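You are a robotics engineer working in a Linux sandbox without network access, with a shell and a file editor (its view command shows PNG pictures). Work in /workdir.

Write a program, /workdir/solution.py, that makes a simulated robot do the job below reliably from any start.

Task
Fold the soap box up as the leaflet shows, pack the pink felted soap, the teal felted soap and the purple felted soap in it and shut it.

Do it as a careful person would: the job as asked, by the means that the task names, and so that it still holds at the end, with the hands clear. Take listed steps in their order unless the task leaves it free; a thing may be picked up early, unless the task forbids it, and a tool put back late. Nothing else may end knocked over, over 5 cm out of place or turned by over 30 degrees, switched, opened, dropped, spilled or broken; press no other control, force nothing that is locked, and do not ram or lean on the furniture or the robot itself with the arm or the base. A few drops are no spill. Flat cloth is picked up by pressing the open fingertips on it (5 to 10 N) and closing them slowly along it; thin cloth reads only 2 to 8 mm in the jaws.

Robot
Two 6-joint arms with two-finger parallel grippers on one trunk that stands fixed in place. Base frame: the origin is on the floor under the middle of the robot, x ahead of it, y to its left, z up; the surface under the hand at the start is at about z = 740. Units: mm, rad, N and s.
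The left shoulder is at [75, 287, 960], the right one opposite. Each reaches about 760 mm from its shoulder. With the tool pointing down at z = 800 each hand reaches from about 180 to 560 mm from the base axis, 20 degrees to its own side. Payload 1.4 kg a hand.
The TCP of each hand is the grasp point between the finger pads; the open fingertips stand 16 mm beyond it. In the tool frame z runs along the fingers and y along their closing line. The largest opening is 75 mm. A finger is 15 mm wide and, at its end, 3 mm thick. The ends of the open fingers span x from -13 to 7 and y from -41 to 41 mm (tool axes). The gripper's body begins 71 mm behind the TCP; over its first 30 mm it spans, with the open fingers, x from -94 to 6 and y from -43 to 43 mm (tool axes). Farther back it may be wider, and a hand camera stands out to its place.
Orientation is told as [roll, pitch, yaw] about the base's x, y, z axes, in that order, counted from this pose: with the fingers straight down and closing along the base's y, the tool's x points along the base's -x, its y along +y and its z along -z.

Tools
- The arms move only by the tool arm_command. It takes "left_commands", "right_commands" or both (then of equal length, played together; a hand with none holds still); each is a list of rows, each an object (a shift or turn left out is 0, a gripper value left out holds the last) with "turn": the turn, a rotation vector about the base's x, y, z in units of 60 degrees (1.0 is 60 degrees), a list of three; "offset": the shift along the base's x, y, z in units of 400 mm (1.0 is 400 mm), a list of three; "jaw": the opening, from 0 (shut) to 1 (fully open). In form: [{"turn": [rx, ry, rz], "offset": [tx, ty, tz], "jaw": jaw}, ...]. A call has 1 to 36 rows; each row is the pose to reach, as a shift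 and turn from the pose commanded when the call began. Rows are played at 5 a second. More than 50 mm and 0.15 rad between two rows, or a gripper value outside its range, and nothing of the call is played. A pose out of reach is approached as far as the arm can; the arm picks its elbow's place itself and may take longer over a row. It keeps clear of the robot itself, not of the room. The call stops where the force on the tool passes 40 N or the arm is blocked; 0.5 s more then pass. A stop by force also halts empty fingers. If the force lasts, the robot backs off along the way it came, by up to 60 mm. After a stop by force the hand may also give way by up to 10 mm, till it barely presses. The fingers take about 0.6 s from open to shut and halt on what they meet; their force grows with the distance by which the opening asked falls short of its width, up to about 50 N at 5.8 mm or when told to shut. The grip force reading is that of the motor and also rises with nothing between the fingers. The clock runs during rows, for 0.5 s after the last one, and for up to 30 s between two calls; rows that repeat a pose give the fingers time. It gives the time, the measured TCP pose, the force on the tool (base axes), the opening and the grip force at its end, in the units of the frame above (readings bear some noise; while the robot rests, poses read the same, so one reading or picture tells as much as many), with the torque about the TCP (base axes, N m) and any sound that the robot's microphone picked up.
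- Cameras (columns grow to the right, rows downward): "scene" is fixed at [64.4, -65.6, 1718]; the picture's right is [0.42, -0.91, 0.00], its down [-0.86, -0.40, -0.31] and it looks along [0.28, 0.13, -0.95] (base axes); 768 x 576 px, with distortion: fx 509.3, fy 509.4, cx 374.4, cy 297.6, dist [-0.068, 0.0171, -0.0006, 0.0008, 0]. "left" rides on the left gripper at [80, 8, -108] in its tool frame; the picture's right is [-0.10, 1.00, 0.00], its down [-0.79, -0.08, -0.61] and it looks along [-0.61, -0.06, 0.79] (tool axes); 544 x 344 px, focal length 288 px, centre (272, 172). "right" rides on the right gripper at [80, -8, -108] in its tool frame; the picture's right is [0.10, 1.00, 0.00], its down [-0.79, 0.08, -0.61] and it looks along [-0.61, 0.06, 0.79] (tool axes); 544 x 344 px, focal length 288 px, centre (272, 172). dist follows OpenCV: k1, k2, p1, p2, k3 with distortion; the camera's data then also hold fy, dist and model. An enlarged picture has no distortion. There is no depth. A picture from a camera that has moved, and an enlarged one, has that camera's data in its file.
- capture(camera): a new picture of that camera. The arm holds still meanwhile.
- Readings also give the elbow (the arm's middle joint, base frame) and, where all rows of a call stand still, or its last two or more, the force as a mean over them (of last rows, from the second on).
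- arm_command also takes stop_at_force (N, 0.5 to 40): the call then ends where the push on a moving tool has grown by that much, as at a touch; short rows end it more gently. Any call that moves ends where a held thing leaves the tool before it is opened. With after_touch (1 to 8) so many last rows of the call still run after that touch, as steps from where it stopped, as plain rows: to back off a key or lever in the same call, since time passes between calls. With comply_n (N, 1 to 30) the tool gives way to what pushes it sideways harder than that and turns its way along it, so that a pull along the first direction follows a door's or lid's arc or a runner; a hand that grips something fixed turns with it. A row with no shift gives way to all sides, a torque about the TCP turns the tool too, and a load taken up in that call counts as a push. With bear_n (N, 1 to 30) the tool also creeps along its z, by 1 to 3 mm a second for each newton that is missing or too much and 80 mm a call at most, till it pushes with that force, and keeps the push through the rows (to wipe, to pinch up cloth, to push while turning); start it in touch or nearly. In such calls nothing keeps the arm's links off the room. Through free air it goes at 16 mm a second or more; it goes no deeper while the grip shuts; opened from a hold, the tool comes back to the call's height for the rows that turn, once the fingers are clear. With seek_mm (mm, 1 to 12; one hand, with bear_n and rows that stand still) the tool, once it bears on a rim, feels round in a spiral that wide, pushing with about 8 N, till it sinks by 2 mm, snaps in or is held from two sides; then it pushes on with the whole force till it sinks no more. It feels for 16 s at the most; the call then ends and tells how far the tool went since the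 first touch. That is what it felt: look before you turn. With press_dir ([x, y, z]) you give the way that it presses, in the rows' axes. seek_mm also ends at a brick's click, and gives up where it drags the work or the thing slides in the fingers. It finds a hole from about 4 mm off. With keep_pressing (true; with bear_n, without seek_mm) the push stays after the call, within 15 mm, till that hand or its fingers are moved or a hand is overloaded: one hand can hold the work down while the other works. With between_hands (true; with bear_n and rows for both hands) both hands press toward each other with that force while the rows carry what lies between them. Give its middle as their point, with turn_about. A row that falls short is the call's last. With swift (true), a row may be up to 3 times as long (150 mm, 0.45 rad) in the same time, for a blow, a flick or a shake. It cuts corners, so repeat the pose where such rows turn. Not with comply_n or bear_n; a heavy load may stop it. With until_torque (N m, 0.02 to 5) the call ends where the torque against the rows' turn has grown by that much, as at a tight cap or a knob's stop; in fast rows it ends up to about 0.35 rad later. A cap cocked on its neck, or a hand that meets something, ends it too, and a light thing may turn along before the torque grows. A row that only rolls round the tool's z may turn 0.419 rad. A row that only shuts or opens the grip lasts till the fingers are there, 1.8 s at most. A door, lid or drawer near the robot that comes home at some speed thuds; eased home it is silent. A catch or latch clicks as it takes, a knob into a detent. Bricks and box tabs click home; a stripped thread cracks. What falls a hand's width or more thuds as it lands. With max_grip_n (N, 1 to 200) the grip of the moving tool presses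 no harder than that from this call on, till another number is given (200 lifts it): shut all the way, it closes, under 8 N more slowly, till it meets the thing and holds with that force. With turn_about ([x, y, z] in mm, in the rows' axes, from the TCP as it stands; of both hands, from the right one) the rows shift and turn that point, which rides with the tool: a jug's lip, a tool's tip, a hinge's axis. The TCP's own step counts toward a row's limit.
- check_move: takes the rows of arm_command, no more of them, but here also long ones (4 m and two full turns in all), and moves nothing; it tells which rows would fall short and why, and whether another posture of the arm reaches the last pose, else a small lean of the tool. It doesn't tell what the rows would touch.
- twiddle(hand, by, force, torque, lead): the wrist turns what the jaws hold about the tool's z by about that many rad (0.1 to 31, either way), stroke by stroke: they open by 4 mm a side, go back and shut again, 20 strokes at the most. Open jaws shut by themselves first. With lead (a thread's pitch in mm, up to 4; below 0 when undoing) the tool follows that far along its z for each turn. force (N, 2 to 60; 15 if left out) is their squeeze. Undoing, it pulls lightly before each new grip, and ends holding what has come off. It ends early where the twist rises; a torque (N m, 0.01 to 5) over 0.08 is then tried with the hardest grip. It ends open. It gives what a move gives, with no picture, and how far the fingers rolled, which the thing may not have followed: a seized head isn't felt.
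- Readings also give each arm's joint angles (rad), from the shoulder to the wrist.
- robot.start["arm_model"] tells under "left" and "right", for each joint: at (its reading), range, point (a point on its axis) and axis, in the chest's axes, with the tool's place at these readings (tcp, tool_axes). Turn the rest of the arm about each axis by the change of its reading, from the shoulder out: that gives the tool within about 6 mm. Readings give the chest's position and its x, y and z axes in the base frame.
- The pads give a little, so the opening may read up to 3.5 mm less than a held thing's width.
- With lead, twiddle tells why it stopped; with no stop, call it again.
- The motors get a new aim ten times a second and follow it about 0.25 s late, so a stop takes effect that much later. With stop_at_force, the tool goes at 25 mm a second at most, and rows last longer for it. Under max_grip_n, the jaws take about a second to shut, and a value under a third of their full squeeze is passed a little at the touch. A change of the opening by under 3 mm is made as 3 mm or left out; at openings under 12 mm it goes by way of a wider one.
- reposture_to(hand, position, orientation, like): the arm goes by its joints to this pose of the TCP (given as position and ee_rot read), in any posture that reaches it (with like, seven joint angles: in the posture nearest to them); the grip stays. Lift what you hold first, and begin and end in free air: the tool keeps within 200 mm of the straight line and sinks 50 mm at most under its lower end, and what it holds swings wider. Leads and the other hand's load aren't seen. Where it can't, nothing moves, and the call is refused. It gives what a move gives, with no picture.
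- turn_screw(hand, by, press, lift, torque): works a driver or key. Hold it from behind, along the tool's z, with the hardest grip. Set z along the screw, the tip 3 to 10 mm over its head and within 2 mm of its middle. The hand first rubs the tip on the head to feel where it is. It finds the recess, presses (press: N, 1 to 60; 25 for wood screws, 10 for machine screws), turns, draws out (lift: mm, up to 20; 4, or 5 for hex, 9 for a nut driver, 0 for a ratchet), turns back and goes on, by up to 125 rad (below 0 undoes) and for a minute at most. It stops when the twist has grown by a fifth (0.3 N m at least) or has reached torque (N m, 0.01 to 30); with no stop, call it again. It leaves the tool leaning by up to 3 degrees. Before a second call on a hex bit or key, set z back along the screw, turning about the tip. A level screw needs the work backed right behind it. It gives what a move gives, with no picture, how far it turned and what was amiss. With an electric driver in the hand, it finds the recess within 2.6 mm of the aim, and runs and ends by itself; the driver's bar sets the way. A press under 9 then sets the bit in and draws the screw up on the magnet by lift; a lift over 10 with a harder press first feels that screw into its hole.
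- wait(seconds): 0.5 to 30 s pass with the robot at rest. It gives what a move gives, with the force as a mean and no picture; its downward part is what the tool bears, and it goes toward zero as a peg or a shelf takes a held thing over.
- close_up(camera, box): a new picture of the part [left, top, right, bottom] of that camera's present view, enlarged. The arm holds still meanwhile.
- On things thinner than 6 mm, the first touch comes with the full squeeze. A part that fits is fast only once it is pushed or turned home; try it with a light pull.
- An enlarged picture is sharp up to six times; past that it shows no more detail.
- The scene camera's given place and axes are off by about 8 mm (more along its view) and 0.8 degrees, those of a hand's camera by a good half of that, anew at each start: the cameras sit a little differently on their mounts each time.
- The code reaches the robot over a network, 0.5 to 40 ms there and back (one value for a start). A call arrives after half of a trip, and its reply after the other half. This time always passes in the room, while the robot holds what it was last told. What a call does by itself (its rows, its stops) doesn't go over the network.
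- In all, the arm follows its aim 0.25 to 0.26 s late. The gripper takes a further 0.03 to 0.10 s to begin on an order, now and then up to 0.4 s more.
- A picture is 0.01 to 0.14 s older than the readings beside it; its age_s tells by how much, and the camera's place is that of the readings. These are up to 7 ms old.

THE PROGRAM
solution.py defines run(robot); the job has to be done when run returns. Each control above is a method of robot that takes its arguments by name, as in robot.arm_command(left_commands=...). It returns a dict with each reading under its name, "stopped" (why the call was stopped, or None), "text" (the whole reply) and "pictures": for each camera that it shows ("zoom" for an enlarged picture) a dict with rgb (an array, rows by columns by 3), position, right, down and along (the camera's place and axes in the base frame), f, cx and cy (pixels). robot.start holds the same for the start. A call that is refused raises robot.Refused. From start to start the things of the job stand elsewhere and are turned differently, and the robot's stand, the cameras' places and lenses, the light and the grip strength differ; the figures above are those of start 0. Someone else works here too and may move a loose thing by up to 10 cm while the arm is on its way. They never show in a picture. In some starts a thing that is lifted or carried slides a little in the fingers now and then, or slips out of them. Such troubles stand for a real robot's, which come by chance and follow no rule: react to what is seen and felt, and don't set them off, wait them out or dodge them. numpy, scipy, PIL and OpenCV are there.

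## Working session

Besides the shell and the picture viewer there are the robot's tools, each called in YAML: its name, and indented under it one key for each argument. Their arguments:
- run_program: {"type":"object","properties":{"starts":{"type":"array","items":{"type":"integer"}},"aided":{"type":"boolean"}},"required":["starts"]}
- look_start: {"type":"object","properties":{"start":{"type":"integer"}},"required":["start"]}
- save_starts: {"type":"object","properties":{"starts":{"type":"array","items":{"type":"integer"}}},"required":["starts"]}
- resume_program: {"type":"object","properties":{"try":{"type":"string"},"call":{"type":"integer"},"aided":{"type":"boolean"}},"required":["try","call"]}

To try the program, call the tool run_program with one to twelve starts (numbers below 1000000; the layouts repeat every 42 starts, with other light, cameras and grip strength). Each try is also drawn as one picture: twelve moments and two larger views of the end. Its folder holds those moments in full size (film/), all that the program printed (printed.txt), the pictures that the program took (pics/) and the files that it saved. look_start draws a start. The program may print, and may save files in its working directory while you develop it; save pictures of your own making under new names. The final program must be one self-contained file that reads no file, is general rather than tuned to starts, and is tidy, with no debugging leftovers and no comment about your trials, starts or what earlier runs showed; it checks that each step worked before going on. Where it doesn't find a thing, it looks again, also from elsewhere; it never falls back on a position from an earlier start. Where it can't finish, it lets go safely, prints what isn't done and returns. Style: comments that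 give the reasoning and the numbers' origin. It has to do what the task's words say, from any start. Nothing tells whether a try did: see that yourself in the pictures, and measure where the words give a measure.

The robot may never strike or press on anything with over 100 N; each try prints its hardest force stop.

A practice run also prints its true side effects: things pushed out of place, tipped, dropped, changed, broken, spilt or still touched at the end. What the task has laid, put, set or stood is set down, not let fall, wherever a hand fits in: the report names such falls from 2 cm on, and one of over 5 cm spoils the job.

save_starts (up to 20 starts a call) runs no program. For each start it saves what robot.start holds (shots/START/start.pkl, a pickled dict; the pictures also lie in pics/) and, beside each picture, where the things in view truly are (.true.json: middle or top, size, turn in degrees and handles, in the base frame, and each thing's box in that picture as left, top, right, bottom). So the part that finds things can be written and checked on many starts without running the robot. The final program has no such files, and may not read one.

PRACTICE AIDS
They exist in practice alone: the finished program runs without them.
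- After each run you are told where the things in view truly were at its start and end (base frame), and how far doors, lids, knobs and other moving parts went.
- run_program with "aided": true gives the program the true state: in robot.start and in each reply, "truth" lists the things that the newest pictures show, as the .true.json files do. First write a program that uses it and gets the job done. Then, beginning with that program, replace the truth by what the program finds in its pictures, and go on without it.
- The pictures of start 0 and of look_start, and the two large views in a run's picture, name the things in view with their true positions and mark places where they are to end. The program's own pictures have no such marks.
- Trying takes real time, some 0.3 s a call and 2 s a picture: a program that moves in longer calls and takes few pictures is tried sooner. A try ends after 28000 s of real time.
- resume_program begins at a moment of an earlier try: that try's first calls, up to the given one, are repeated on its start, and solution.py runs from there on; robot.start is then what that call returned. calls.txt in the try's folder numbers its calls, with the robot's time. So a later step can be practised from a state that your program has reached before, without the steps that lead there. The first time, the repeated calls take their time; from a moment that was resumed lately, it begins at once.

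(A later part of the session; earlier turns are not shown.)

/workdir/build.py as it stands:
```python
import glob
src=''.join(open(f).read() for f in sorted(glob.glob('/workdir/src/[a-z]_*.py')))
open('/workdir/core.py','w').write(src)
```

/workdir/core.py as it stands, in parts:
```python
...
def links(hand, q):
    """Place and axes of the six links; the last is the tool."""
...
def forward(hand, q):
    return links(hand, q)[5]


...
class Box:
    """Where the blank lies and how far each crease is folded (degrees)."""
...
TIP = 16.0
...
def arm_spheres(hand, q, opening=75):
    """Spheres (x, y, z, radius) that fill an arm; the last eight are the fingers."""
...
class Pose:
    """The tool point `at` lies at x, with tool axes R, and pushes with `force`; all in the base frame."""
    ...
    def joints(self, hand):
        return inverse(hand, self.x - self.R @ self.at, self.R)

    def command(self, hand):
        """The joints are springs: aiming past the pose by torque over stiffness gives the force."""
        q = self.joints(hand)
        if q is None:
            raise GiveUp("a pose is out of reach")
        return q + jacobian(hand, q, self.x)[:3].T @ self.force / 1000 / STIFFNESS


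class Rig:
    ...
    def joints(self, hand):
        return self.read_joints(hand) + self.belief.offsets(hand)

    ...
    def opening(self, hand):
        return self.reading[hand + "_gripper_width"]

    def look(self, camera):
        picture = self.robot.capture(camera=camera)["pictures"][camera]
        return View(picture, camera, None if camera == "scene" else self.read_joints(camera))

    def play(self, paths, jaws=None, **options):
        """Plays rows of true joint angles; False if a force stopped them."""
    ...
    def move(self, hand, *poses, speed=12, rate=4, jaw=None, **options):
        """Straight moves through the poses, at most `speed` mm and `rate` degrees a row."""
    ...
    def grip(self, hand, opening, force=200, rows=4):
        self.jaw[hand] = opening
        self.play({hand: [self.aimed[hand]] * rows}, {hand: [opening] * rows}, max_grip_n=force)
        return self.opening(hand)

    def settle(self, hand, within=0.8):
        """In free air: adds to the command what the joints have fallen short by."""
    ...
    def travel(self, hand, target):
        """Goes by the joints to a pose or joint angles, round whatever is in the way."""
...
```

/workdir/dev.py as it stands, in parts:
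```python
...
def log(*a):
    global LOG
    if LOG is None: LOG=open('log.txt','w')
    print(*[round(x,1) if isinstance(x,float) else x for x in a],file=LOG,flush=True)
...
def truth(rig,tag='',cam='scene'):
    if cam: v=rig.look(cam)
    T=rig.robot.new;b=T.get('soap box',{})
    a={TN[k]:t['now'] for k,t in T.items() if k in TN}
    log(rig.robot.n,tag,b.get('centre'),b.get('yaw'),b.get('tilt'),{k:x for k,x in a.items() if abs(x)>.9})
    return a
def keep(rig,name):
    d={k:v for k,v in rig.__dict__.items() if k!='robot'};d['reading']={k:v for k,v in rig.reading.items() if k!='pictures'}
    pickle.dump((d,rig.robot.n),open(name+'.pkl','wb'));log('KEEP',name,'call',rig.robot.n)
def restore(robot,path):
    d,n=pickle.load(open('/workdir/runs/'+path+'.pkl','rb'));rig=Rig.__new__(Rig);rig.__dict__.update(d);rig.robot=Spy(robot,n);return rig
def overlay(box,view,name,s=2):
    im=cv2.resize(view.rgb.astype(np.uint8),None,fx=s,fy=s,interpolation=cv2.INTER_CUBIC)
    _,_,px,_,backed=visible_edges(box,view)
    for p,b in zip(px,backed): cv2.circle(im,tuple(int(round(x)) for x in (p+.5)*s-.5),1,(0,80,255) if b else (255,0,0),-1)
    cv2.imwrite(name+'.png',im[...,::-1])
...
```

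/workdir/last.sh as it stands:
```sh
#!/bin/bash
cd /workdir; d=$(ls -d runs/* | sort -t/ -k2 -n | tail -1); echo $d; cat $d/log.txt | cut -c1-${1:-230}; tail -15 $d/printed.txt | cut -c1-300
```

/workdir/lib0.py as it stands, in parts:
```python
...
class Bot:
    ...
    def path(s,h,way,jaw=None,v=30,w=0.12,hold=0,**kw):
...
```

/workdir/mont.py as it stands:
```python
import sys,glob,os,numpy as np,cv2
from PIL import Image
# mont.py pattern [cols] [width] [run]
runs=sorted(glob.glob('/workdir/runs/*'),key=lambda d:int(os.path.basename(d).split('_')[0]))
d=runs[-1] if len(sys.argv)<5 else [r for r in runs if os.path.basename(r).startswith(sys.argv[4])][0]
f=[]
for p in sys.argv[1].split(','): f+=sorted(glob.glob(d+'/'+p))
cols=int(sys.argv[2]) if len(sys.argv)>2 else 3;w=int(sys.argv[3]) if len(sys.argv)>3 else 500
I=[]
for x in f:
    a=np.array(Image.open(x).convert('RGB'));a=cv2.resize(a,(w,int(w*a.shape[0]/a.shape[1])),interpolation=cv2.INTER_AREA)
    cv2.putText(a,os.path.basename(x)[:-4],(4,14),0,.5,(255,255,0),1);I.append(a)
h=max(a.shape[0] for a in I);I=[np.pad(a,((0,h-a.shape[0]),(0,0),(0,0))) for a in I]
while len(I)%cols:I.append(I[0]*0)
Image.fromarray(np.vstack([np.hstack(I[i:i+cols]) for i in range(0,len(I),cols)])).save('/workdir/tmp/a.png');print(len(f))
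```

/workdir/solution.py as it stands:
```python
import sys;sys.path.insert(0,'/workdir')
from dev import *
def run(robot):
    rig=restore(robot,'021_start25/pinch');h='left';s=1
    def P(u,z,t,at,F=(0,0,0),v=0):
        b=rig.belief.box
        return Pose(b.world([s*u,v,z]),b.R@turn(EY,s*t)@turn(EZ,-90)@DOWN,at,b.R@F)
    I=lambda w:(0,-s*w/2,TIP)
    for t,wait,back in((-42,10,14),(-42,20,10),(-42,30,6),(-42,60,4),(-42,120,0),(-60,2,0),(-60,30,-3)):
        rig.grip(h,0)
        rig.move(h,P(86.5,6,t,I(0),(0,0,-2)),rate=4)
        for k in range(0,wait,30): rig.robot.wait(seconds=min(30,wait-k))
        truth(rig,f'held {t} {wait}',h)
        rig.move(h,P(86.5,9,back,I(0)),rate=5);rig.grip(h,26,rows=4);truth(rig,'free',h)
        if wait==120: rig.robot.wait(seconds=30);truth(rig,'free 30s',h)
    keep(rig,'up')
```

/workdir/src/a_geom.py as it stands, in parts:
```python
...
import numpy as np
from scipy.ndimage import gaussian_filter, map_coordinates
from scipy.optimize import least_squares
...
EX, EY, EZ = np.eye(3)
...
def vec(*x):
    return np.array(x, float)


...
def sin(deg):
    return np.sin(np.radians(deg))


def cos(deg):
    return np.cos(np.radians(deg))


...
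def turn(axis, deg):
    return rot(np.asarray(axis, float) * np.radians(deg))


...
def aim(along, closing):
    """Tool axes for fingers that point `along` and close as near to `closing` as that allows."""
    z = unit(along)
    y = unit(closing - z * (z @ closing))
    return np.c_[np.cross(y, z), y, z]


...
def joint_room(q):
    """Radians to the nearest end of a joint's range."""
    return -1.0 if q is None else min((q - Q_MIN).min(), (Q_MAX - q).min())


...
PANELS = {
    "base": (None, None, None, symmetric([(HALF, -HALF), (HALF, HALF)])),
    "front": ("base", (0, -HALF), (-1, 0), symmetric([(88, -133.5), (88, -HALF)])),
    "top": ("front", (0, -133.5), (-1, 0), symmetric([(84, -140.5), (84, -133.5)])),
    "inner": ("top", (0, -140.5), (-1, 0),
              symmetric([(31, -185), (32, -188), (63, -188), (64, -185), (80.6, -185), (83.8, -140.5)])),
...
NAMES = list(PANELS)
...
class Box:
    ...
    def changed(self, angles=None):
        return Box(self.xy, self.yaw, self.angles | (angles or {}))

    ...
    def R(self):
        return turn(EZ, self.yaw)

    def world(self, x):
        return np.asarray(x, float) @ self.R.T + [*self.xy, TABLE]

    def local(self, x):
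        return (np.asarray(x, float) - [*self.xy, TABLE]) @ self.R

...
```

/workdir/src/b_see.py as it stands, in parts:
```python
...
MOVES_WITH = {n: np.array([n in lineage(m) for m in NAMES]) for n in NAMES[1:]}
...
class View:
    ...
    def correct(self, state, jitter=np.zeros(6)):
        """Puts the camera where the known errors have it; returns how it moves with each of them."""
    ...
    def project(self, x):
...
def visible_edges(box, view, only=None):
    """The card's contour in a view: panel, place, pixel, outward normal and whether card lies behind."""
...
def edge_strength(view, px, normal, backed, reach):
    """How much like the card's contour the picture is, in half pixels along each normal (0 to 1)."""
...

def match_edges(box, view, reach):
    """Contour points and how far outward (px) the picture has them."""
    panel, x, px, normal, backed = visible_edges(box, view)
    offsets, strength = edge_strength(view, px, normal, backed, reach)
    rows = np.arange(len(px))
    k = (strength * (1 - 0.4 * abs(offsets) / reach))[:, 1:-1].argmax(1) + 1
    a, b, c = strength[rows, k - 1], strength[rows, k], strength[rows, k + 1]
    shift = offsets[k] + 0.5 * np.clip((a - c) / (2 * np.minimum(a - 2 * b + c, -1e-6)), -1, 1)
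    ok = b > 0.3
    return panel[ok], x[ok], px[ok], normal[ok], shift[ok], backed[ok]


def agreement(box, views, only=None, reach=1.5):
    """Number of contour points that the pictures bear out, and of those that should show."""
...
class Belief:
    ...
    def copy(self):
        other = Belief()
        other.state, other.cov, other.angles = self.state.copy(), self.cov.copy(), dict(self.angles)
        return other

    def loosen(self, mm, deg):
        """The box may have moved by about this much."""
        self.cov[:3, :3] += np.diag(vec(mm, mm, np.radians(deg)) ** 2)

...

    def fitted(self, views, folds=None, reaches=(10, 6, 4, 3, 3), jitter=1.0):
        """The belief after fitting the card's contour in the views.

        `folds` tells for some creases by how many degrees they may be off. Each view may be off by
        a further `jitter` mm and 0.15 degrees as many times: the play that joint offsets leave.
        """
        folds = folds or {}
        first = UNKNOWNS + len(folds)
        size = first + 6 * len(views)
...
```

```bash
cd /workdir && ls start0 start0/pics runs/023_start25 runs/023_start25/film | head -70; python3 -c "
import json;d=json.load(open('shots/25/pics/000_scene.true.json'));
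for t in (d if isinstance(d,list) else d.get('things',d)): print(t)" | cut -c1-420
```

```text
runs/023_start25:
calls.txt
film
film.png
log.txt
pics
printed.txt
solution.py
up.pkl

runs/023_start25/film:
00_178s.png
01_193s.png
02_223s.png
03_262s.png
04_302s.png
05_332s.png
06_402s.png
07_433s.png
08_463s.png
09_498s.png
10_546s.png
11_550s.png

start0:
pics

start0/pics:
000_left.json
000_left.png
000_right.json
000_right.png
000_scene.json
000_scene.png
{'name': 'soap box', 'centre': [388.0, 188.0, 741.0], 'size': [173.0, 173.0, 3.0], 'yaw': -5.0, 'tilt': 0, 'foot_top_z': [740.0, 743.0], 'box': [237, 320, 332, 416]}
{'name': 'pink felted soap', 'centre': [485.0, -131.0, 755.0], 'size': [74.0, 48.0, 23.0], 'yaw': -97.0, 'tilt': 0, 'foot_top_z': [744.0, 767.0], 'box': [409, 271, 448, 298]}
{'name': 'soap box inside', 'top': [388.0, 190.0, 743.0], 'size': [146.0, 136.0], 'yaw': -5.0}
{'name': 'teal felted soap', 'centre': [569.0, -140.0, 755.0], 'size': [74.0, 48.0, 23.0], 'yaw': -97.0, 'tilt': 0, 'foot_top_z': [744.0, 767.0], 'box': [404, 232, 442, 258]}
{'name': 'purple felted soap', 'centre': [654.0, -150.0, 755.0], 'size': [74.0, 48.0, 23.0], 'yaw': -97.0, 'tilt': 0, 'foot_top_z': [744.0, 767.0], 'box': [400, 195, 436, 220]}
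{'name': 'soap box left front ear', 'centre': [268.0, 87.0, 741.0], 'handles': [[275.0, 63.0, 741.0]], 'moves': 'turns', 'axis': [-1.0, 0.09, 0.0], 'pivot': [270.0, 116.0, 741.0], 'now': -0.0, 'shut_open': [90.0, 0.0], 'box': [330, 402, 363, 427]}
{'name': 'soap box left side', 'centre': [278.0, 199.0, 741.0], 'moves': 'turns', 'axis': [0.09, 1.0, 0.0], 'pivot': [302.0, 197.0, 741.0], 'now': 0.0, 'shut_open': [90.0, 0.0], 'box': [246, 403, 334, 433]}
{'name': 'soap box front wall', 'centre': [377.0, 79.0, 741.0], 'moves': 'turns', 'axis': [-1.0, 0.09, 0.0], 'pivot': [380.0, 102.0, 741.0], 'now': -0.0, 'shut_open': [90.0, 0.0], 'box': [332, 366, 356, 404]}
{'name': 'soap box wall top', 'centre': [375.0, 52.0, 741.0], 'moves': 'turns', 'axis': [-1.0, 0.09, 0.0], 'pivot': [375.0, 55.0, 741.0], 'now': -0.0, 'shut_open': [90.0, 0.0]}
{'name': 'soap box inner wall', 'centre': [372.0, 26.0, 741.0], 'handles': [[371.0, 11.0, 741.0]], 'moves': 'turns', 'axis': [-1.0, 0.09, 0.0], 'pivot': [374.0, 49.0, 741.0], 'now': 0.0, 'shut_open': [90.0, 0.0], 'box': [355, 315, 382, 397]}
{'name': 'soap box left back ear', 'centre': [289.0, 308.0, 741.0], 'handles': [[300.0, 327.0, 741.0]], 'moves': 'turns', 'axis': [1.0, -0.09, 0.0], 'pivot': [285.0, 282.0, 741.0], 'now': 0.0, 'shut_open': [90.0, 0.0], 'box': [219, 416, 247, 440]}
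{'name': 'soap box right front ear', 'centre': [487.0, 66.0, 741.0], 'handles': [[480.0, 44.0, 741.0]], 'moves': 'turns', 'axis': [-1.0, 0.09, 0.0], 'pivot': [490.0, 95.0, 741.0], 'now': -0.0, 'shut_open': [90.0, 0.0], 'box': [318, 297, 328, 310]}
{'name': 'soap box back wall', 'centre': [398.0, 298.0, 741.0], 'moves': 'turns', 'axis': [1.0, -0.09, 0.0], 'pivot': [396.0, 275.0, 741.0], 'now': -0.0, 'shut_open': [90.0, 0.0], 'box': [213, 330, 244, 418]}
{'name': 'soap box right side', 'centre': [497.0, 178.0, 741.0], 'moves': 'turns', 'axis': [-0.09, -1.0, 0.0], 'pivot': [474.0, 180.0, 741.0], 'now': 0.0, 'shut_open': [90.0, 0.0], 'box': [237, 297, 320, 329]}
{'name': 'soap box right back ear', 'centre': [508.0, 287.0, 741.0], 'handles': [[505.0, 308.0, 741.0]], 'moves': 'turns', 'axis': [1.0, -0.09, 0.0], 'pivot': [506.0, 261.0, 741.0], 'now': 0.0, 'shut_open': [90.0, 0.0], 'box': [211, 308, 239, 332]}
{'name': 'soap box left lid wing', 'centre': [309.0, 415.0, 741.0], 'handles': [[297.0, 427.0, 741.0]], 'moves': 'turns', 'axis': [0.09, 1.0, 0.0], 'pivot': [326.0, 411.0, 741.0], 'now': 0.0, 'shut_open': [90.0, 0.0], 'box': [141, 416, 217, 445]}
```

View /workdir/start0/pics/000_scene.png

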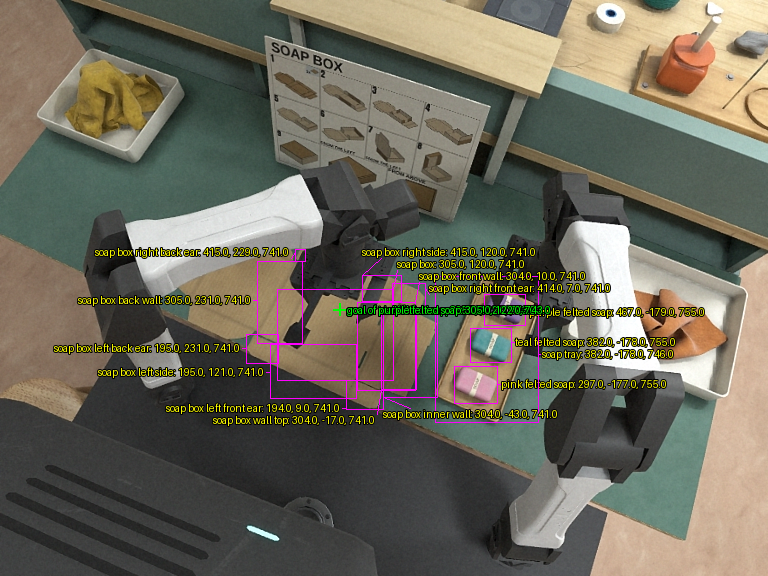

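```bash
cd /workdir && ls runs/ | head -30; ls runs/001*/pics runs/002*/pics | head -40; ls tmp pics; cat runs/023_start25/log.txt | cut -c1-200
```

```text
004_start11
005_start11
006_start12
007_start12
008_start14
009_start14
010_start14
011_start14
012_start27
013_start27
014_start14
015_start14
016_start14
017_start25
018_start25
019_start25
020_start25
021_start25
022_start25
023_start25
pics:

tmp:
a.png
b.png
fit.pkl
m0.png
m6.png
112 held -42 10 [364.0, 194.0, 741.0] -9.0 0 {'far': 133.4}
115 free [360.0, 194.0, 742.0] -9.0 0 {'far': 78.6}
119 held -42 20 [363.0, 193.0, 741.0] -9.0 0 {'far': 133.3}
122 free [359.0, 193.0, 742.0] -9.0 0 {'far': 79.3}
126 held -42 30 [357.0, 194.0, 741.0] -9.0 0 {'far': 132.2}
129 free [353.0, 194.0, 742.0] -9.0 0 {'far': 79.3}
134 held -42 60 [358.0, 194.0, 741.0] -9.0 0 {'far': 132.4}
137 free [353.0, 194.0, 742.0] -9.0 0 {'far': 79.3}
144 held -42 120 [359.0, 194.0, 741.0] -9.0 0 {'far': 132.8}
147 free [356.0, 194.0, 742.0] -9.0 0 {'far': 79.3}
149 free 30s [356.0, 194.0, 742.0] -9.0 0 {'far': 79.3}
153 held -60 2 [358.0, 194.0, 741.0] -10.0 0 {'far': 148.7, 'far back ear': -28.6, 'far front ear': -28.3}
156 free [355.0, 193.0, 742.0] -9.0 0 {'far': 85.8, 'far back ear': -10.7, 'far front ear': -10.6}
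160 held -60 30 [360.0, 193.0, 741.0] -9.0 0 {'far': 149.5, 'far back ear': -34.6, 'far front ear': -34.0}
163 free [358.0, 193.0, 742.0] -9.0 0 {'far': 89.4, 'far back ear': -17.6, 'far front ear': -17.2}
KEEP up call 163ls: cannot access 'runs/001*/pics': No such file or directory
ls: cannot access 'runs/002*/pics': No such file or directory
```

View /workdir/runs/023_start25/film/11_550s.png

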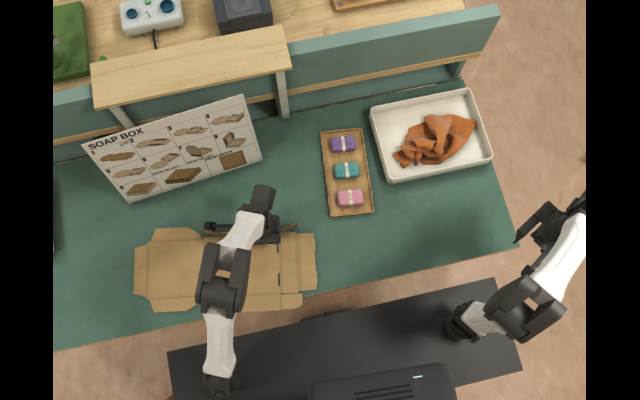

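```bash
cd /workdir && python3 - <<'E'
import re
s=open('src/b_see.py').read()
s+='''
    def shifted_to_fit(self, views, only, mm, deg):
        """The belief with the box at the best of a grid of places, judged by the panels `only`."""
        steps = [np.linspace(-k, k, n) for k, n in ((mm, 25), (mm, 25), (np.radians(deg), 11))]
        grid = np.array(list(itertools.product(*steps)))
        score, box = -2 * ((grid / grid.max(0)) ** 2).sum(1), self.box
        for view in views:
            view.correct(self.state)
            _, x, px, normal, backed = visible_edges(box, view, only)
            if len(x):
                g = np.stack([((view.project(x + e) - px) * normal).sum(1) for e in (EX, EY, EZ)], 1)
                shift = grid @ np.c_[g[:, :2], np.cross(x - box.world([0, 0, 0]), g)[:, 2]].T
                reach = int(min(abs(shift).max(), 70)) + 1
                strength = maximum_filter1d(np.minimum(edge_strength(view, px, normal, backed, reach)[1], 0.6), 9)
                k = np.clip(np.rint(2 * (shift + reach)).astype(int), 0, 4 * reach)
                score += strength[np.arange(len(x)), k] @ np.where(backed, 0.4, 1)
        new = self.copy()
        new.state[:3] += grid[score.argmax()]
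        return new

    def best_angle(self, views, name, low, high):
        """The angle of a crease that the views bear out best."""
        def merit(angle):
            found, total = agreement(self.box.changed({name: angle}), views, MOVES_WITH[name], 2.0)
            return found - 0.3 * total

        for view in views:
            view.correct(self.state)
        return max(np.arange(low, high + 0.1, 3), key=merit)

    def followed(self, views, ranges, mm=20, deg=5):
        """The belief after the box has moved a little and the creases in `ranges` (low, high) have changed."""
        still = ~np.any([MOVES_WITH[name] for name in ranges] + [np.zeros(len(NAMES), bool)], 0)
        new = self.shifted_to_fit(views, still, mm, deg)
        new.loosen(mm / 3, deg / 3)
        if ranges:
            rough = new.fitted(views, reaches=(6, 4, 3), only=still)
            for name, (low, high) in ranges.items():
                new.angles[name] = rough.angles[name] = rough.best_angle(views, name, low, high)
            new.state[:3] = rough.state[:3]
        return new.fitted(views, dict.fromkeys(ranges, 4), reaches=(6, 4, 3, 3))
'''
s=s.replace("def match_edges(box, view, reach):","def match_edges(box, view, reach, only=None):").replace("""    panel, x, px, normal, backed = visible_edges(box, view)
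    offsets, strength""","""    panel, x, px, normal, backed = visible_edges(box, view, only)
    offsets, strength""").replace("reaches=(10, 6, 4, 3, 3), jitter=1.0):","reaches=(10, 6, 4, 3, 3), jitter=1.0, only=None):").replace("match_edges(box, view, reach)\n","match_edges(box, view, reach, only)\n")
open('src/b_see.py','w').write(s)
s=open('src/a_geom.py').read()
s=s.replace("import gaussian_filter, map_coordinates","import gaussian_filter, map_coordinates, maximum_filter1d")
open('src/a_geom.py','w').write(s)
E
python3 build.py
cat >> dev.py <<'E'
_sv=[0]
def see(rig,cams,ranges={},tag='',**kw):
    vs=[rig.look(c) for c in cams];pri=rig.belief
    rig.belief=pri.followed(vs,ranges,**kw);_sv[0]+=1
    for v in vs: overlay(rig.belief.box,v,f'o{_sv[0]:02d}{v.camera[0]}_{tag}')
    truth(rig,tag,None);log('   seen',rig.belief.box.xy,rig.belief.box.yaw,{k:round(float(rig.belief.angles[k]),1) for k in ranges},np.round(agreement(rig.belief.box,vs)))
E
cat > e14.py <<'E'
import sys;sys.path.insert(0,'/workdir')
from dev import *
class Crease:
    def __init__(s,rig,name,along,flip):
        s.rig,s.name,s.flip=rig,name,flip
        _,point,axis,outline=PANELS[name];s.axis=vec(*axis,0);s.out=np.cross(EZ,s.axis)
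        s.origin=vec(*point,0)+abs(s.axis)*along;s.width=((np.array(outline)-point)@s.out[:2]).max()
    def pose(s,d,z,r,w,press=0):
        b=s.rig.belief.box
        return Pose(b.world(s.origin-s.out*d+EZ*z),b.R@turn(s.axis,r)@aim(-EZ,s.out*s.flip),(0,-s.flip*w/2,TIP),-EZ*press)
    def tips(s,h):
        w=s.rig.opening(h);o=[]
        for k in(-1,1):
            x=s.rig.belief.box.local(s.rig.pose(h,(0,k*s.flip*w/2,TIP)).x)-s.origin;o+=[-x@s.out,x[2]]
        return np.array(o+[w,s.rig.reading[h+'_gripper_force']])
def sweep(rig,h,c,steps,n=6):
    # steps: (d,z,r,w,press); jaw follows
    for st in steps:
        rig.move(h,c.pose(*st),jaw=st[3],rate=1.5,speed=3,max_grip_n=200);log('  ',np.array(st),c.tips(h));truth(rig,'',h)
def run(robot):
    rig=restore(robot,'019_start25/cal');h='left'
    for name,flip in(('near',-1),('far',1)):
        c=Crease(rig,name,0,flip);log(name,c.width,joint_room(c.pose(23,0,30,70).joints(h)))
        rig.travel(h,c.pose(23,60,-3,75));see(rig,[h],tag='hover')
        rig.move(h,c.pose(22,8,-3,75),speed=8);rig.settle(h);log('low',c.tips(h))
        rig.move(h,c.pose(22,2.7,-3,75,25),speed=3);log('pressed',c.tips(h))
        S=[(22,2.7,-3,66,25)]
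        for a in(12,24,36,48):
            d=22-a/12;e=vec(d+47*cos(a),47*sin(a));S.append((d,2.7,np.degrees(np.arctan2(e[1],e[0])),np.hypot(*e)-3,25))
        sweep(rig,h,c,S)
        rig.robot.wait(seconds=8)
        w=S[-1][3]
        rig.move(h,c.pose(18,2.7,15,w+3,15),jaw=w+3,rate=3);rig.grip(h,75)
        rig.move(h,c.pose(23,60,-3,75));see(rig,[h],{name:(0,60)},'after')
        keep(rig,name)
E
cp e14.py solution.py
```

```text
(no output)
```

resume_program:
  try: "019_start25"
  call: 16
  aided: true

```text
start 25: the program ran to its end; ended at 119 s after 46 calls; force stops 0; side effects: none; picture: runs/024_start25/film.png
truly, at the start (base frame, mm): soap box middle [388.0, 188.0, 741.0], turned -5.0 degrees; pink felted soap middle [485.0, -131.0, 755.0], turned -97.0 degrees; soap box inside top [388.0, 190.0, 743.0], turned -5.0 degrees; teal felted soap middle [569.0, -140.0, 755.0], turned -97.0 degrees; purple felted soap middle [654.0, -150.0, 755.0], turned -97.0 degrees; soap box left front ear middle [268.0, 87.0, 741.0], turned to -0.0 degrees (shut 90.0, open 0.0); soap box left side middle [278.0, 199.0, 741.0], turned to 0.0 degrees (shut 90.0, open 0.0); soap box front wall middle [377.0, 79.0, 741.0], turned to -0.0 degrees (shut 90.0, open 0.0); soap box wall top middle [375.0, 52.0, 741.0], turned to -0.0 degrees (shut 90.0, open 0.0); soap box inner wall middle [372.0, 26.0, 741.0], turned to 0.0 degrees (shut 90.0, open 0.0); soap box left back ear middle [289.0, 308.0, 741.0], turned to 0.0 degrees (shut 90.0, open 0.0); soap box right front ear middle [487.0, 66.0, 741.0], turned to -0.0 degrees (shut 90.0, open 0.0); soap box back wall middle [398.0, 298.0, 741.0], turned to -0.0 degrees (shut 90.0, open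 0.0); soap box right side middle [497.0, 178.0, 741.0], turned to 0.0 degrees (shut 90.0, open 0.0); soap box right back ear middle [508.0, 287.0, 741.0], turned to 0.0 degrees (shut 90.0, open 0.0); soap box left lid wing middle [309.0, 415.0, 741.0], turned to 0.0 degrees (shut 90.0, open 0.0)
truly, at the end (base frame, mm): soap box middle [387.0, 188.0, 742.0], turned -6.0 degrees; pink felted soap middle [485.0, -131.0, 755.0], turned -97.0 degrees; soap box inside top [387.0, 190.0, 743.0], turned -6.0 degrees; teal felted soap middle [569.0, -140.0, 755.0], turned -97.0 degrees; purple felted soap middle [654.0, -150.0, 755.0], turned -97.0 degrees; soap box right side middle [496.0, 178.0, 742.0], turned to 0.0 degrees (shut 90.0, open 0.0); soap box right back ear middle [507.0, 287.0, 742.0], turned to 0.0 degrees (shut 90.0, open 0.0); soap box right front ear middle [485.0, 66.0, 742.0], turned to 0.0 degrees (shut 90.0, open 0.0); soap box front wall middle [376.0, 79.0, 742.0], turned to 0.0 degrees (shut 90.0, open 0.0); soap box back wall middle [398.0, 298.0, 741.0], turned to -0.0 degrees (shut 90.0, open 0.0); soap box wall top middle [373.0, 52.0, 742.0], turned to -0.0 degrees (shut 90.0, open 0.0); soap box inner wall middle [371.0, 25.0, 742.0], turned to -0.0 degrees (shut 90.0, open 0.0); leaflet middle [693.0, 311.0, 888.0], turned -84.0 degrees; soap box right lid wing middle [508.0, 396.0, 742.0], turned to 0.0 degrees (shut 90.0, open 0.0); soap box left side middle [277.0, 199.0, 742.0], turned to 0.0 degrees (shut 90.0, open 0.0); soap box lid middle [408.0, 403.0, 741.0], turned to 0.0 degrees (shut 90.0, open 0.0)
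truly, parts that move: soap box left front ear turns from 90 (shut) to 0 (open) degrees: -0 at the start, -0 to -0 on the way, 0 at the end; soap box left side turns from 90 (shut) to 0 (open) degrees: 0 at the start, 0 to 0 on the way, 0 at the end; soap box front wall turns from 90 (shut) to 0 (open) degrees: -0 at the start, -0 to -0 on the way, 0 at the end; soap box wall top turns from 90 (shut) to 0 (open) degrees: -0 at the start, -0 to -0 on the way, -0 at the end; soap box inner wall turns from 90 (shut) to 0 (open) degrees: 0 at the start, 0 to 0 on the way, -0 at the end; soap box left back ear turns from 90 (shut) to 0 (open) degrees: 0 at the start, 0 to 0 on the way, 0 at the end; soap box right front ear turns from 90 (shut) to 0 (open) degrees: -0 at the start, -0 to -0 on the way, 0 at the end; soap box back wall turns from 90 (shut) to 0 (open) degrees: -0 at the start, -0 to -0 on the way, -0 at the end
```

```bash
cd /workdir && ./last.sh
```

```text
runs/024_start25
near 46.9 0.4
18 hover [388.0, 188.0, 741.0] -5.0 0 {}
   seen [390.8 187.8] -5.3 {} [157. 280.]
low [ 22.2   8.8 -52.7   4.7  75.    0. ]
  TEXT 24 ["left hand out of reach, approached as far as the arm can: row 24 (row 24: the arm would meet the robot's body; short by 6.0 mm and 0.017 rad)"]
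pressed [  6.1  -0.7 -68.9  -0.2  75.    0. ]
   [22.   2.7 -3.  66.  25. ] [  9.4   0.9 -56.3   0.9  65.7   0.1]
26  [387.0, 188.0, 741.0] -5.0 0 {}
   [21.   2.7  8.3 64.7 25. ] [ 11.4   1.8 -52.7  13.8  65.2   0.1]
28  [387.0, 188.0, 741.0] -5.0 0 {}
   [20.   2.7 16.9 62.8 25. ] [ 11.9   1.7 -46.2  21.2  61.2   0. ]
30  [387.0, 188.0, 741.0] -6.0 0 {}
   [19.   2.7 25.8 60.4 25. ] [ 12.7   1.6 -41.5  29.2  60.8   0. ]
32  [387.0, 188.0, 741.0] -6.0 0 {}
   [18.   2.7 35.2 57.5 25. ] [ 13.6   1.6 -31.9  34.5  56.1   0.1]
34  [387.0, 188.0, 741.0] -6.0 0 {}
39 after [387.0, 188.0, 742.0] -6.0 0 {}
   seen [391.  187.7] -5.4 {'near': -0.4} [161. 282.]
KEEP near call 39
far 46.9 0.8
41 hover [387.0, 188.0, 742.0] -6.0 0 {}
   seen [392.2 189.2] -5.0 {} [163. 264.]
low [ 20.7   8.8 -54.2   5.1  75.    0.1]
pressed [ 17.7  -0.4 -57.3  -3.1  75.    0.6]
   [22.   2.7 -3.  66.  25. ] [ 16.1   1.1 -50.5  -0.5  66.6   0.2]
49  [388.0, 188.0, 741.0] -5.0 0 {}
   [21.   2.7  8.3 64.7 25. ] [ 18.6   0.6 -46.6  11.3  66.1   0.1]
51  [388.0, 188.0, 741.0] -5.0 0 {}
   [20.   2.7 16.9 62.8 25. ] [ 22.1  -0.7 -37.7  17.   62.4   0. ]
53  [389.0, 188.0, 741.0] -5.0 0 {}
   [19.   2.7 25.8 60.4 25. ] [ 23.1  -0.6 -33.2  25.6  62.1   0.1]
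55  [389.0, 188.0, 741.0] -5.0 0 {}
   [18.   2.7 35.2 57.5 25. ] [ 24.7  -1.7 -23.3  30.6  57.8   0. ]
57  [389.0, 188.0, 741.0] -5.0 0 {}
62 after [387.0, 188.0, 742.0] -6.0 0 {}
   seen [391.8 189.7] -5.1 {'far': -0.1} [160. 263.]
KEEP far call 62
```

```bash
cd /workdir && cat > t5.py <<'E'
from dev import *
b=Box([390.8,187.8],-5.3)
for flip in(-1,1):
  axis=vec(0,1,0);out=vec(-1,0,0)
  for F in(0,10,25):
    P=Pose(b.world([-86.5+22,0,2.7]),b.R@turn(axis,-3)@aim(-EZ,out*flip),(0,-flip*37.5,TIP),-EZ*F)
    q=P.command('left');p,R=forward('left',q);s=arm_spheres('left',q)
    print(flip,F,np.degrees(q),p,R[:,2].round(2).tolist(),R[:,0].round(2).tolist(),[l[0].round() for l in links('left',q)[2:5]])
E
python3 t5.py; python3 mont.py 'film/0[2-5]*.png' 2 640
```

```text
-1 0 [ 34.   21.3 138.5  17.6  91.4 -61.3] [288.5 197.3 756.7] [0.05, -0.0, -1.0] [0.09, 1.0, -0.0] [array([ 156.,  235., 1206.]), array([273., 156., 997.]), array([276., 154., 923.])]
-1 10 [ 34.   23.3 139.7  19.1  87.6 -61.1] [262.8 200.9 744.9] [-0.05, -0.02, -1.0] [0.09, 1.0, -0.02] [array([ 163.,  230., 1202.]), array([270., 158., 986.]), array([268., 160., 912.])]
-1 25 [ 34.   26.2 141.6  21.3  81.7 -60.9] [223.2 206.8 732.4] [-0.21, -0.03, -0.98] [0.07, 1.0, -0.05] [array([ 173.,  223., 1197.]), array([265., 162., 970.]), array([255., 168., 897.])]
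1 0 [ 14.5  16.9 145.7  14.4  90.5  99.2] [288.5 197.3 756.7] [0.05, -0.0, -1.0] [-0.09, -1.0, 0.0] [array([ 154.,  276., 1213.]), array([280., 243., 997.]), array([284., 242., 923.])]
1 10 [ 14.5  18.9 147.1  18.1  92.8  99.1] [257.  212.3 744.4] [-0.06, 0.06, -1.0] [-0.1, -0.99, -0.06] [array([ 162.,  273., 1210.]), array([276., 244., 986.]), array([271., 245., 913.])]
1 25 [ 14.5  21.9 149.2  23.6  96.2  98.9] [208.9 235.2 734.3] [-0.22, 0.17, -0.96] [-0.13, -0.98, -0.14] [array([ 175.,  270., 1205.]), array([269., 246., 972.]), array([251., 251., 900.])]
4
```

View /workdir/tmp/a.png

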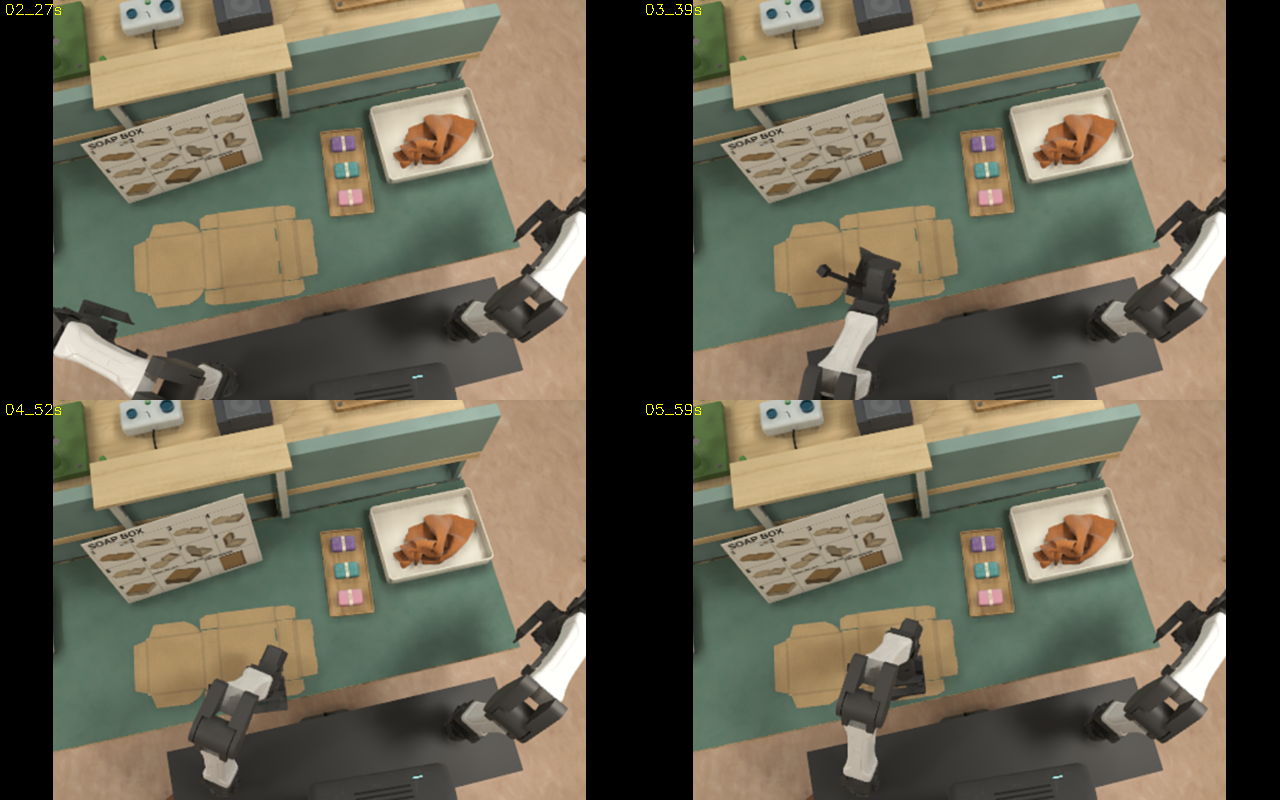

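```bash
cd /workdir && python3 - <<'E'
s=open('e14.py').read()
s=s[:s.index('def run')]+'''def run(robot):
    rig=restore(robot,'019_start25/cal');h='left'
    for name,flip in(('far',1),('near',-1)):
        c=Crease(rig,name,0,flip);F=20
        rig.travel(h,c.pose(23,60,-3,75));see(rig,[h],tag='hover')
        rig.move(h,c.pose(22,8,-3,75),speed=8);rig.settle(h);log('low',c.tips(h))
        rig.move(h,c.pose(22,1,-3,75),speed=2);log('touch',c.tips(h))
        rig.move(h,c.pose(22,1,-3,75,4),speed=2);log('touch',c.tips(h))
        rig.move(h,c.pose(22,1,-3,75,F),speed=5);log('pressed',c.tips(h))
        w=rig.grip(h,0,force=15,rows=8);log('clamp',c.tips(h));rig.jaw[h]=w-2
        S=[];d0=w-47
        for a in(12,24,36,48):
            d=d0-a/12;e=vec(d+47*cos(a),47*sin(a));S.append((22-a/12,1,np.degrees(np.arctan2(e[1],e[0])),np.hypot(*e)-3,F))
        sweep(rig,h,c,S)
        rig.robot.wait(seconds=8)
        w=S[-1][3]
        rig.move(h,c.pose(18,2.7,15,w+3,15),jaw=w+3,rate=3);rig.grip(h,75)
        rig.move(h,c.pose(18,2,15,75),speed=8)
        rig.move(h,c.pose(23,60,-3,75));see(rig,[h],{name:(0,60)},'after')
        keep(rig,name)
'''
open('e14.py','w').write(s)
E
cp e14.py solution.py
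```

```text
(no output)
```

resume_program:
  try: "019_start25"
  call: 16
  aided: true

```text
start 25: the program ran to its end; ended at 132 s after 50 calls; force stops 0; side effects: none; picture: runs/025_start25/film.png
truly, at the start (base frame, mm): soap box middle [388.0, 188.0, 741.0], turned -5.0 degrees; pink felted soap middle [485.0, -131.0, 755.0], turned -97.0 degrees; soap box inside top [388.0, 190.0, 743.0], turned -5.0 degrees; teal felted soap middle [569.0, -140.0, 755.0], turned -97.0 degrees; purple felted soap middle [654.0, -150.0, 755.0], turned -97.0 degrees; soap box left front ear middle [268.0, 87.0, 741.0], turned to -0.0 degrees (shut 90.0, open 0.0); soap box left side middle [278.0, 199.0, 741.0], turned to 0.0 degrees (shut 90.0, open 0.0); soap box front wall middle [377.0, 79.0, 741.0], turned to -0.0 degrees (shut 90.0, open 0.0); soap box wall top middle [375.0, 52.0, 741.0], turned to -0.0 degrees (shut 90.0, open 0.0); soap box inner wall middle [372.0, 26.0, 741.0], turned to 0.0 degrees (shut 90.0, open 0.0); soap box left back ear middle [289.0, 308.0, 741.0], turned to 0.0 degrees (shut 90.0, open 0.0); soap box right front ear middle [487.0, 66.0, 741.0], turned to -0.0 degrees (shut 90.0, open 0.0); soap box back wall middle [398.0, 298.0, 741.0], turned to -0.0 degrees (shut 90.0, open 0.0); soap box right side middle [497.0, 178.0, 741.0], turned to 0.0 degrees (shut 90.0, open 0.0); soap box right back ear middle [508.0, 287.0, 741.0], turned to 0.0 degrees (shut 90.0, open 0.0); soap box left lid wing middle [309.0, 415.0, 741.0], turned to 0.0 degrees (shut 90.0, open 0.0)
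truly, at the end (base frame, mm): soap box middle [387.0, 188.0, 742.0], turned -6.0 degrees; pink felted soap middle [485.0, -131.0, 755.0], turned -97.0 degrees; soap box inside top [387.0, 190.0, 743.0], turned -6.0 degrees; teal felted soap middle [569.0, -140.0, 755.0], turned -97.0 degrees; purple felted soap middle [654.0, -150.0, 755.0], turned -97.0 degrees; soap box left side middle [277.0, 199.0, 743.0], turned to 3.6 degrees (shut 90.0, open 0.0); soap box left back ear middle [288.0, 308.0, 743.0], turned to 0.0 degrees (shut 90.0, open 0.0); soap box left front ear middle [267.0, 87.0, 743.0], turned to 0.0 degrees (shut 90.0, open 0.0); soap box back wall middle [398.0, 298.0, 742.0], turned to 0.0 degrees (shut 90.0, open 0.0); soap box front wall middle [376.0, 78.0, 742.0], turned to 0.2 degrees (shut 90.0, open 0.0); soap box wall top middle [374.0, 51.0, 742.0], turned to -0.0 degrees (shut 90.0, open 0.0); soap box inner wall middle [371.0, 25.0, 742.0], turned to -0.0 degrees (shut 90.0, open 0.0); soap box right side middle [496.0, 177.0, 745.0], turned to 9.2 degrees (shut 90.0, open 0.0); soap box left lid wing middle [309.0, 415.0, 742.0], turned to 0.0 degrees (shut 90.0, open 0.0); soap box right back ear middle [507.0, 286.0, 745.0], turned to 0.0 degrees (shut 90.0, open 0.0); soap box lid middle [408.0, 402.0, 742.0], turned to -0.0 degrees (shut 90.0, open 0.0)
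truly, parts that move: soap box left front ear turns from 90 (shut) to 0 (open) degrees: -0 at the start, -0 to -0 on the way, 0 at the end; soap box left side turns from 90 (shut) to 0 (open) degrees: 0 at the start, 0 to 17.4 on the way, 3.6 at the end; soap box front wall turns from 90 (shut) to 0 (open) degrees: -0 at the start, -0 to 0.2 on the way, 0.2 at the end; soap box wall top turns from 90 (shut) to 0 (open) degrees: -0 at the start, -0 to -0 on the way, -0 at the end; soap box inner wall turns from 90 (shut) to 0 (open) degrees: 0 at the start, 0 to 0 on the way, -0 at the end; soap box left back ear turns from 90 (shut) to 0 (open) degrees: 0 at the start, 0 to 0 on the way, 0 at the end; soap box right front ear turns from 90 (shut) to 0 (open) degrees: -0 at the start, -0 to -0 on the way, 0 at the end; soap box back wall turns from 90 (shut) to 0 (open) degrees: -0 at the start, -0 to 0.1 on the way, 0 at the end
```

```bash
cd /workdir && ./last.sh
```

```text
runs/025_start25
18 hover [388.0, 188.0, 741.0] -5.0 0 {}
   seen [392.5 189.7] -4.9 {} [172. 272.]
low [ 23.3   6.9 -51.5   2.7  75.    0.2]
touch [ 21.3   4.2 -53.6   0.7  75.    0.1]
touch [ 21.3   3.2 -53.4  -0.4  74.8   0.1]
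pressed [ 20.8   0.8 -53.5  -2.3  74.4   0. ]
clamp [ 15.2   0.  -49.3  -2.6  64.5  14.2]
   [21.   1.   8.9 60.2 20. ] [ 16.5   1.  -45.9  12.3  63.4  12.9]
29  [391.0, 188.0, 741.0] -5.0 0 {'far': 17.9}
   [20.   1.  18.1 58.5 20. ] [ 17.9   0.  -39.   19.2  60.1   5.6]
31  [391.0, 188.0, 741.0] -5.0 0 {'far': 29.3}
   [19.   1.  27.7 56.3 20. ] [ 18.3  -0.5 -31.4  25.5  56.1   0. ]
33  [391.0, 188.0, 741.0] -5.0 0 {'far': 9.2}
   [18.   1.  37.8 53.9 20. ] [ 19.4  -1.1 -23.2  31.4  53.5   0.1]
35  [391.0, 188.0, 741.0] -5.0 0 {'far': 9.2}
41 after [389.0, 188.0, 742.0] -5.0 0 {'far': 9.2}
   seen [393.7 189.5] -5.0 {'far': 9.1} [172. 272.]
KEEP far call 41
43 hover [389.0, 188.0, 742.0] -5.0 0 {'far': 9.2}
   seen [392.9 188.7] -5.2 {} [147. 270.]
low [ 21.3   7.9 -53.1   3.9  74.5   0. ]
touch [ 21.2   3.3 -53.2  -0.6  74.5   0. ]
touch [ 20.4   2.6 -53.9  -0.8  74.4   0.1]
pressed [ 15.   -0.1 -59.1  -1.5  74.1   0.1]
clamp [ 11.1  -0.4 -56.1  -1.9  67.3  15. ]
   [21.   1.   8.5 63.  20. ] [ 16.9   1.4 -48.2  12.8  66.1  13.1]
54  [386.0, 188.0, 741.0] -6.0 0 {'near': 17.4, 'far': 9.2}
   [20.   1.  17.3 61.2 20. ] [ 16.2   2.  -42.1  20.9  61.3   0. ]
56  [387.0, 188.0, 741.0] -6.0 0 {'near': 3.6, 'far': 9.2}
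   [19.   1.  26.5 58.8 20. ] [ 16.1   1.5 -34.8  27.4  57.1   0.2]
58  [387.0, 188.0, 741.0] -6.0 0 {'near': 3.6, 'far': 9.2}
   [18.   1.  36.2 56.2 20. ] [ 16.7   1.7 -28.9  35.7  56.9   0. ]
60  [387.0, 188.0, 741.0] -6.0 0 {'near': 3.6, 'far': 9.2}
66 after [387.0, 188.0, 742.0] -6.0 0 {'near': 3.6, 'far': 9.2}
   seen [390.6 187.8] -5.4 {'near': 3.2} [148. 256.]
KEEP near call 66
```

```bash
cd /workdir && cat > e15.py <<'E'
import sys;sys.path.insert(0,'/workdir')
from dev import *
from e14 import Crease
def lift(rig,h,c,F,G,rate,extra,a1=55):
    d=69-c.width
    rig.travel(h,c.pose(d,60,-3,75));see(rig,[h],tag='hover')
    rig.move(h,c.pose(d,8,-3,75),speed=8);rig.settle(h)
    rig.move(h,c.pose(d,1,-3,75),c.pose(d,1,-3,75,4),speed=2);rig.move(h,c.pose(d,1,-3,75,F),speed=5);log('pressed',c.tips(h))
    w=rig.grip(h,0,force=G,rows=6);log('clamp',c.tips(h))
    d0=w-c.width+2;path=[];jaws=[]
    n=int(a1/1.45/rate)
    for a in np.linspace(0,a1,n+1)[1:]:
        e=vec(d0-(extra or 0)*a/a1+c.width*cos(a),c.width*sin(a));ww=np.hypot(*e)-2
        P=c.pose(d,1,np.degrees(np.arctan2(e[1],e[0])),ww,F);path.append(P.command(h));jaws.append(ww-G/4 if extra is not None else 0)
    rig.goal[h]=P;rig.jaw[h]=ww
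    rig.play({h:path},{h:jaws},max_grip_n=G if extra is None else 200);log('rolled',c.tips(h));truth(rig,'',h)
    rig.robot.wait(seconds=3);log('rolled',c.tips(h));truth(rig,'',h)
    rig.grip(h,75);rig.move(h,c.pose(d,2,25,75),speed=8)
    rig.move(h,c.pose(d,60,-3,75));see(rig,[h],{c.name:(0,60)},'after')
def run(robot):
    rig=restore(robot,'019_start25/cal');h='left'
    lift(rig,h,Crease(rig,'far',0,1),25,15,3,8)
    lift(rig,h,Crease(rig,'near',0,-1),20,15,3,8)
    for nm,al,F,G,rate,extra in(('far wing',225,25,15,3,None),('near wing',225,20,15,3,4),('flap',0,25,15,3,8)):
        c=max((Crease(rig,nm,al,f) for f in(1,-1)),key=lambda c:min(joint_room(c.pose(30,0,r,70).joints(h)) for r in(-3,38)))
        log(nm,c.flip,[round(joint_room(c.pose(30,0,r,70).joints(h)),2) for r in(-3,38)])
        lift(rig,h,c,F,G,rate,extra)
E
cp e15.py solution.py
```

```text
(no output)
```

resume_program:
  try: "019_start25"
  call: 16
  aided: true

```text
start 25: the program ran to its end; ended at 213 s after 91 calls; force stops 0; side effects: none; picture: runs/026_start25/film.png
truly, at the start (base frame, mm): soap box middle [388.0, 188.0, 741.0], turned -5.0 degrees; pink felted soap middle [485.0, -131.0, 755.0], turned -97.0 degrees; soap box inside top [388.0, 190.0, 743.0], turned -5.0 degrees; teal felted soap middle [569.0, -140.0, 755.0], turned -97.0 degrees; purple felted soap middle [654.0, -150.0, 755.0], turned -97.0 degrees; soap box left front ear middle [268.0, 87.0, 741.0], turned to -0.0 degrees (shut 90.0, open 0.0); soap box left side middle [278.0, 199.0, 741.0], turned to 0.0 degrees (shut 90.0, open 0.0); soap box front wall middle [377.0, 79.0, 741.0], turned to -0.0 degrees (shut 90.0, open 0.0); soap box wall top middle [375.0, 52.0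, 741.0], turned to -0.0 degrees (shut 90.0, open 0.0); soap box inner wall middle [372.0, 26.0, 741.0], turned to 0.0 degrees (shut 90.0, open 0.0); soap box left back ear middle [289.0, 308.0, 741.0], turned to 0.0 degrees (shut 90.0, open 0.0); soap box right front ear middle [487.0, 66.0, 741.0], turned to -0.0 degrees (shut 90.0, open 0.0); soap box back wall middle [398.0, 298.0, 741.0], turned to -0.0 degrees (shut 90.0, open 0.0); soap box right side middle [497.0, 178.0, 741.0], turned to 0.0 degrees (shut 90.0, open 0.0); soap box right back ear middle [508.0, 287.0, 741.0], turned to 0.0 degrees (shut 90.0, open 0.0); soap box left lid wing middle [309.0, 415.0, 741.0], turned to 0.0 degrees (shut 90.0, open 0.0)
truly, at the end (base frame, mm): soap box middle [377.0, 186.0, 742.0], turned -5.0 degrees; pink felted soap middle [485.0, -131.0, 755.0], turned -97.0 degrees; soap box inside top [377.0, 188.0, 743.0], turned -5.0 degrees; teal felted soap middle [569.0, -140.0, 755.0], turned -97.0 degrees; purple felted soap middle [654.0, -150.0, 755.0], turned -97.0 degrees; soap box lid flap middle [403.0, 499.0, 750.0], turned to 28.0 degrees (shut 90.0, open 0.0); soap box lid middle [395.0, 401.0, 741.0], turned to 0.0 degrees (shut 90.0, open 0.0); soap box right lid wing middle [494.0, 395.0, 748.0], turned to 21.0 degrees (shut 90.0, open 0.0); soap box left lid wing middle [295.0, 412.0, 742.0], turned to 0.1 degrees (shut 90.0, open 0.0); soap box back wall middle [386.0, 296.0, 742.0], turned to -0.0 degrees (shut 90.0, open 0.0); soap box right back ear middle [495.0, 286.0, 743.0], turned to 0.1 degrees (shut 90.0, open 0.0); soap box left back ear middle [276.0, 305.0, 742.0], turned to 0.1 degrees (shut 90.0, open 0.0); leaflet middle [693.0,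 311.0, 888.0], turned -84.0 degrees; soap box right side middle [486.0, 177.0, 743.0], turned to 2.8 degrees (shut 90.0, open 0.0); soap box left side middle [267.0, 196.0, 742.0], turned to 0.0 degrees (shut 90.0, open 0.0); soap box front wall middle [367.0, 76.0, 742.0], turned to 0.0 degrees (shut 90.0, open 0.0)
truly, parts that move: soap box left front ear turns from 90 (shut) to 0 (open) degrees: -0 at the start, -0 to -0 on the way, 0 at the end; soap box left side turns from 90 (shut) to 0 (open) degrees: 0 at the start, 0 to 0 on the way, 0 at the end; soap box front wall turns from 90 (shut) to 0 (open) degrees: -0 at the start, -0 to 0.1 on the way, 0 at the end; soap box wall top turns from 90 (shut) to 0 (open) degrees: -0 at the start, -0 to -0 on the way, -0 at the end; soap box inner wall turns from 90 (shut) to 0 (open) degrees: 0 at the start, 0 to 0 on the way, -0 at the end; soap box left back ear turns from 90 (shut) to 0 (open) degrees: 0 at the start, 0 to 0.1 on the way, 0.1 at the end; soap box right front ear turns from 90 (shut) to 0 (open) degrees: -0 at the start, -0 to -0 on the way, 0 at the end; soap box back wall turns from 90 (shut) to 0 (open) degrees: -0 at the start, -0.1 to 0.1 on the way, -0 at the end
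```

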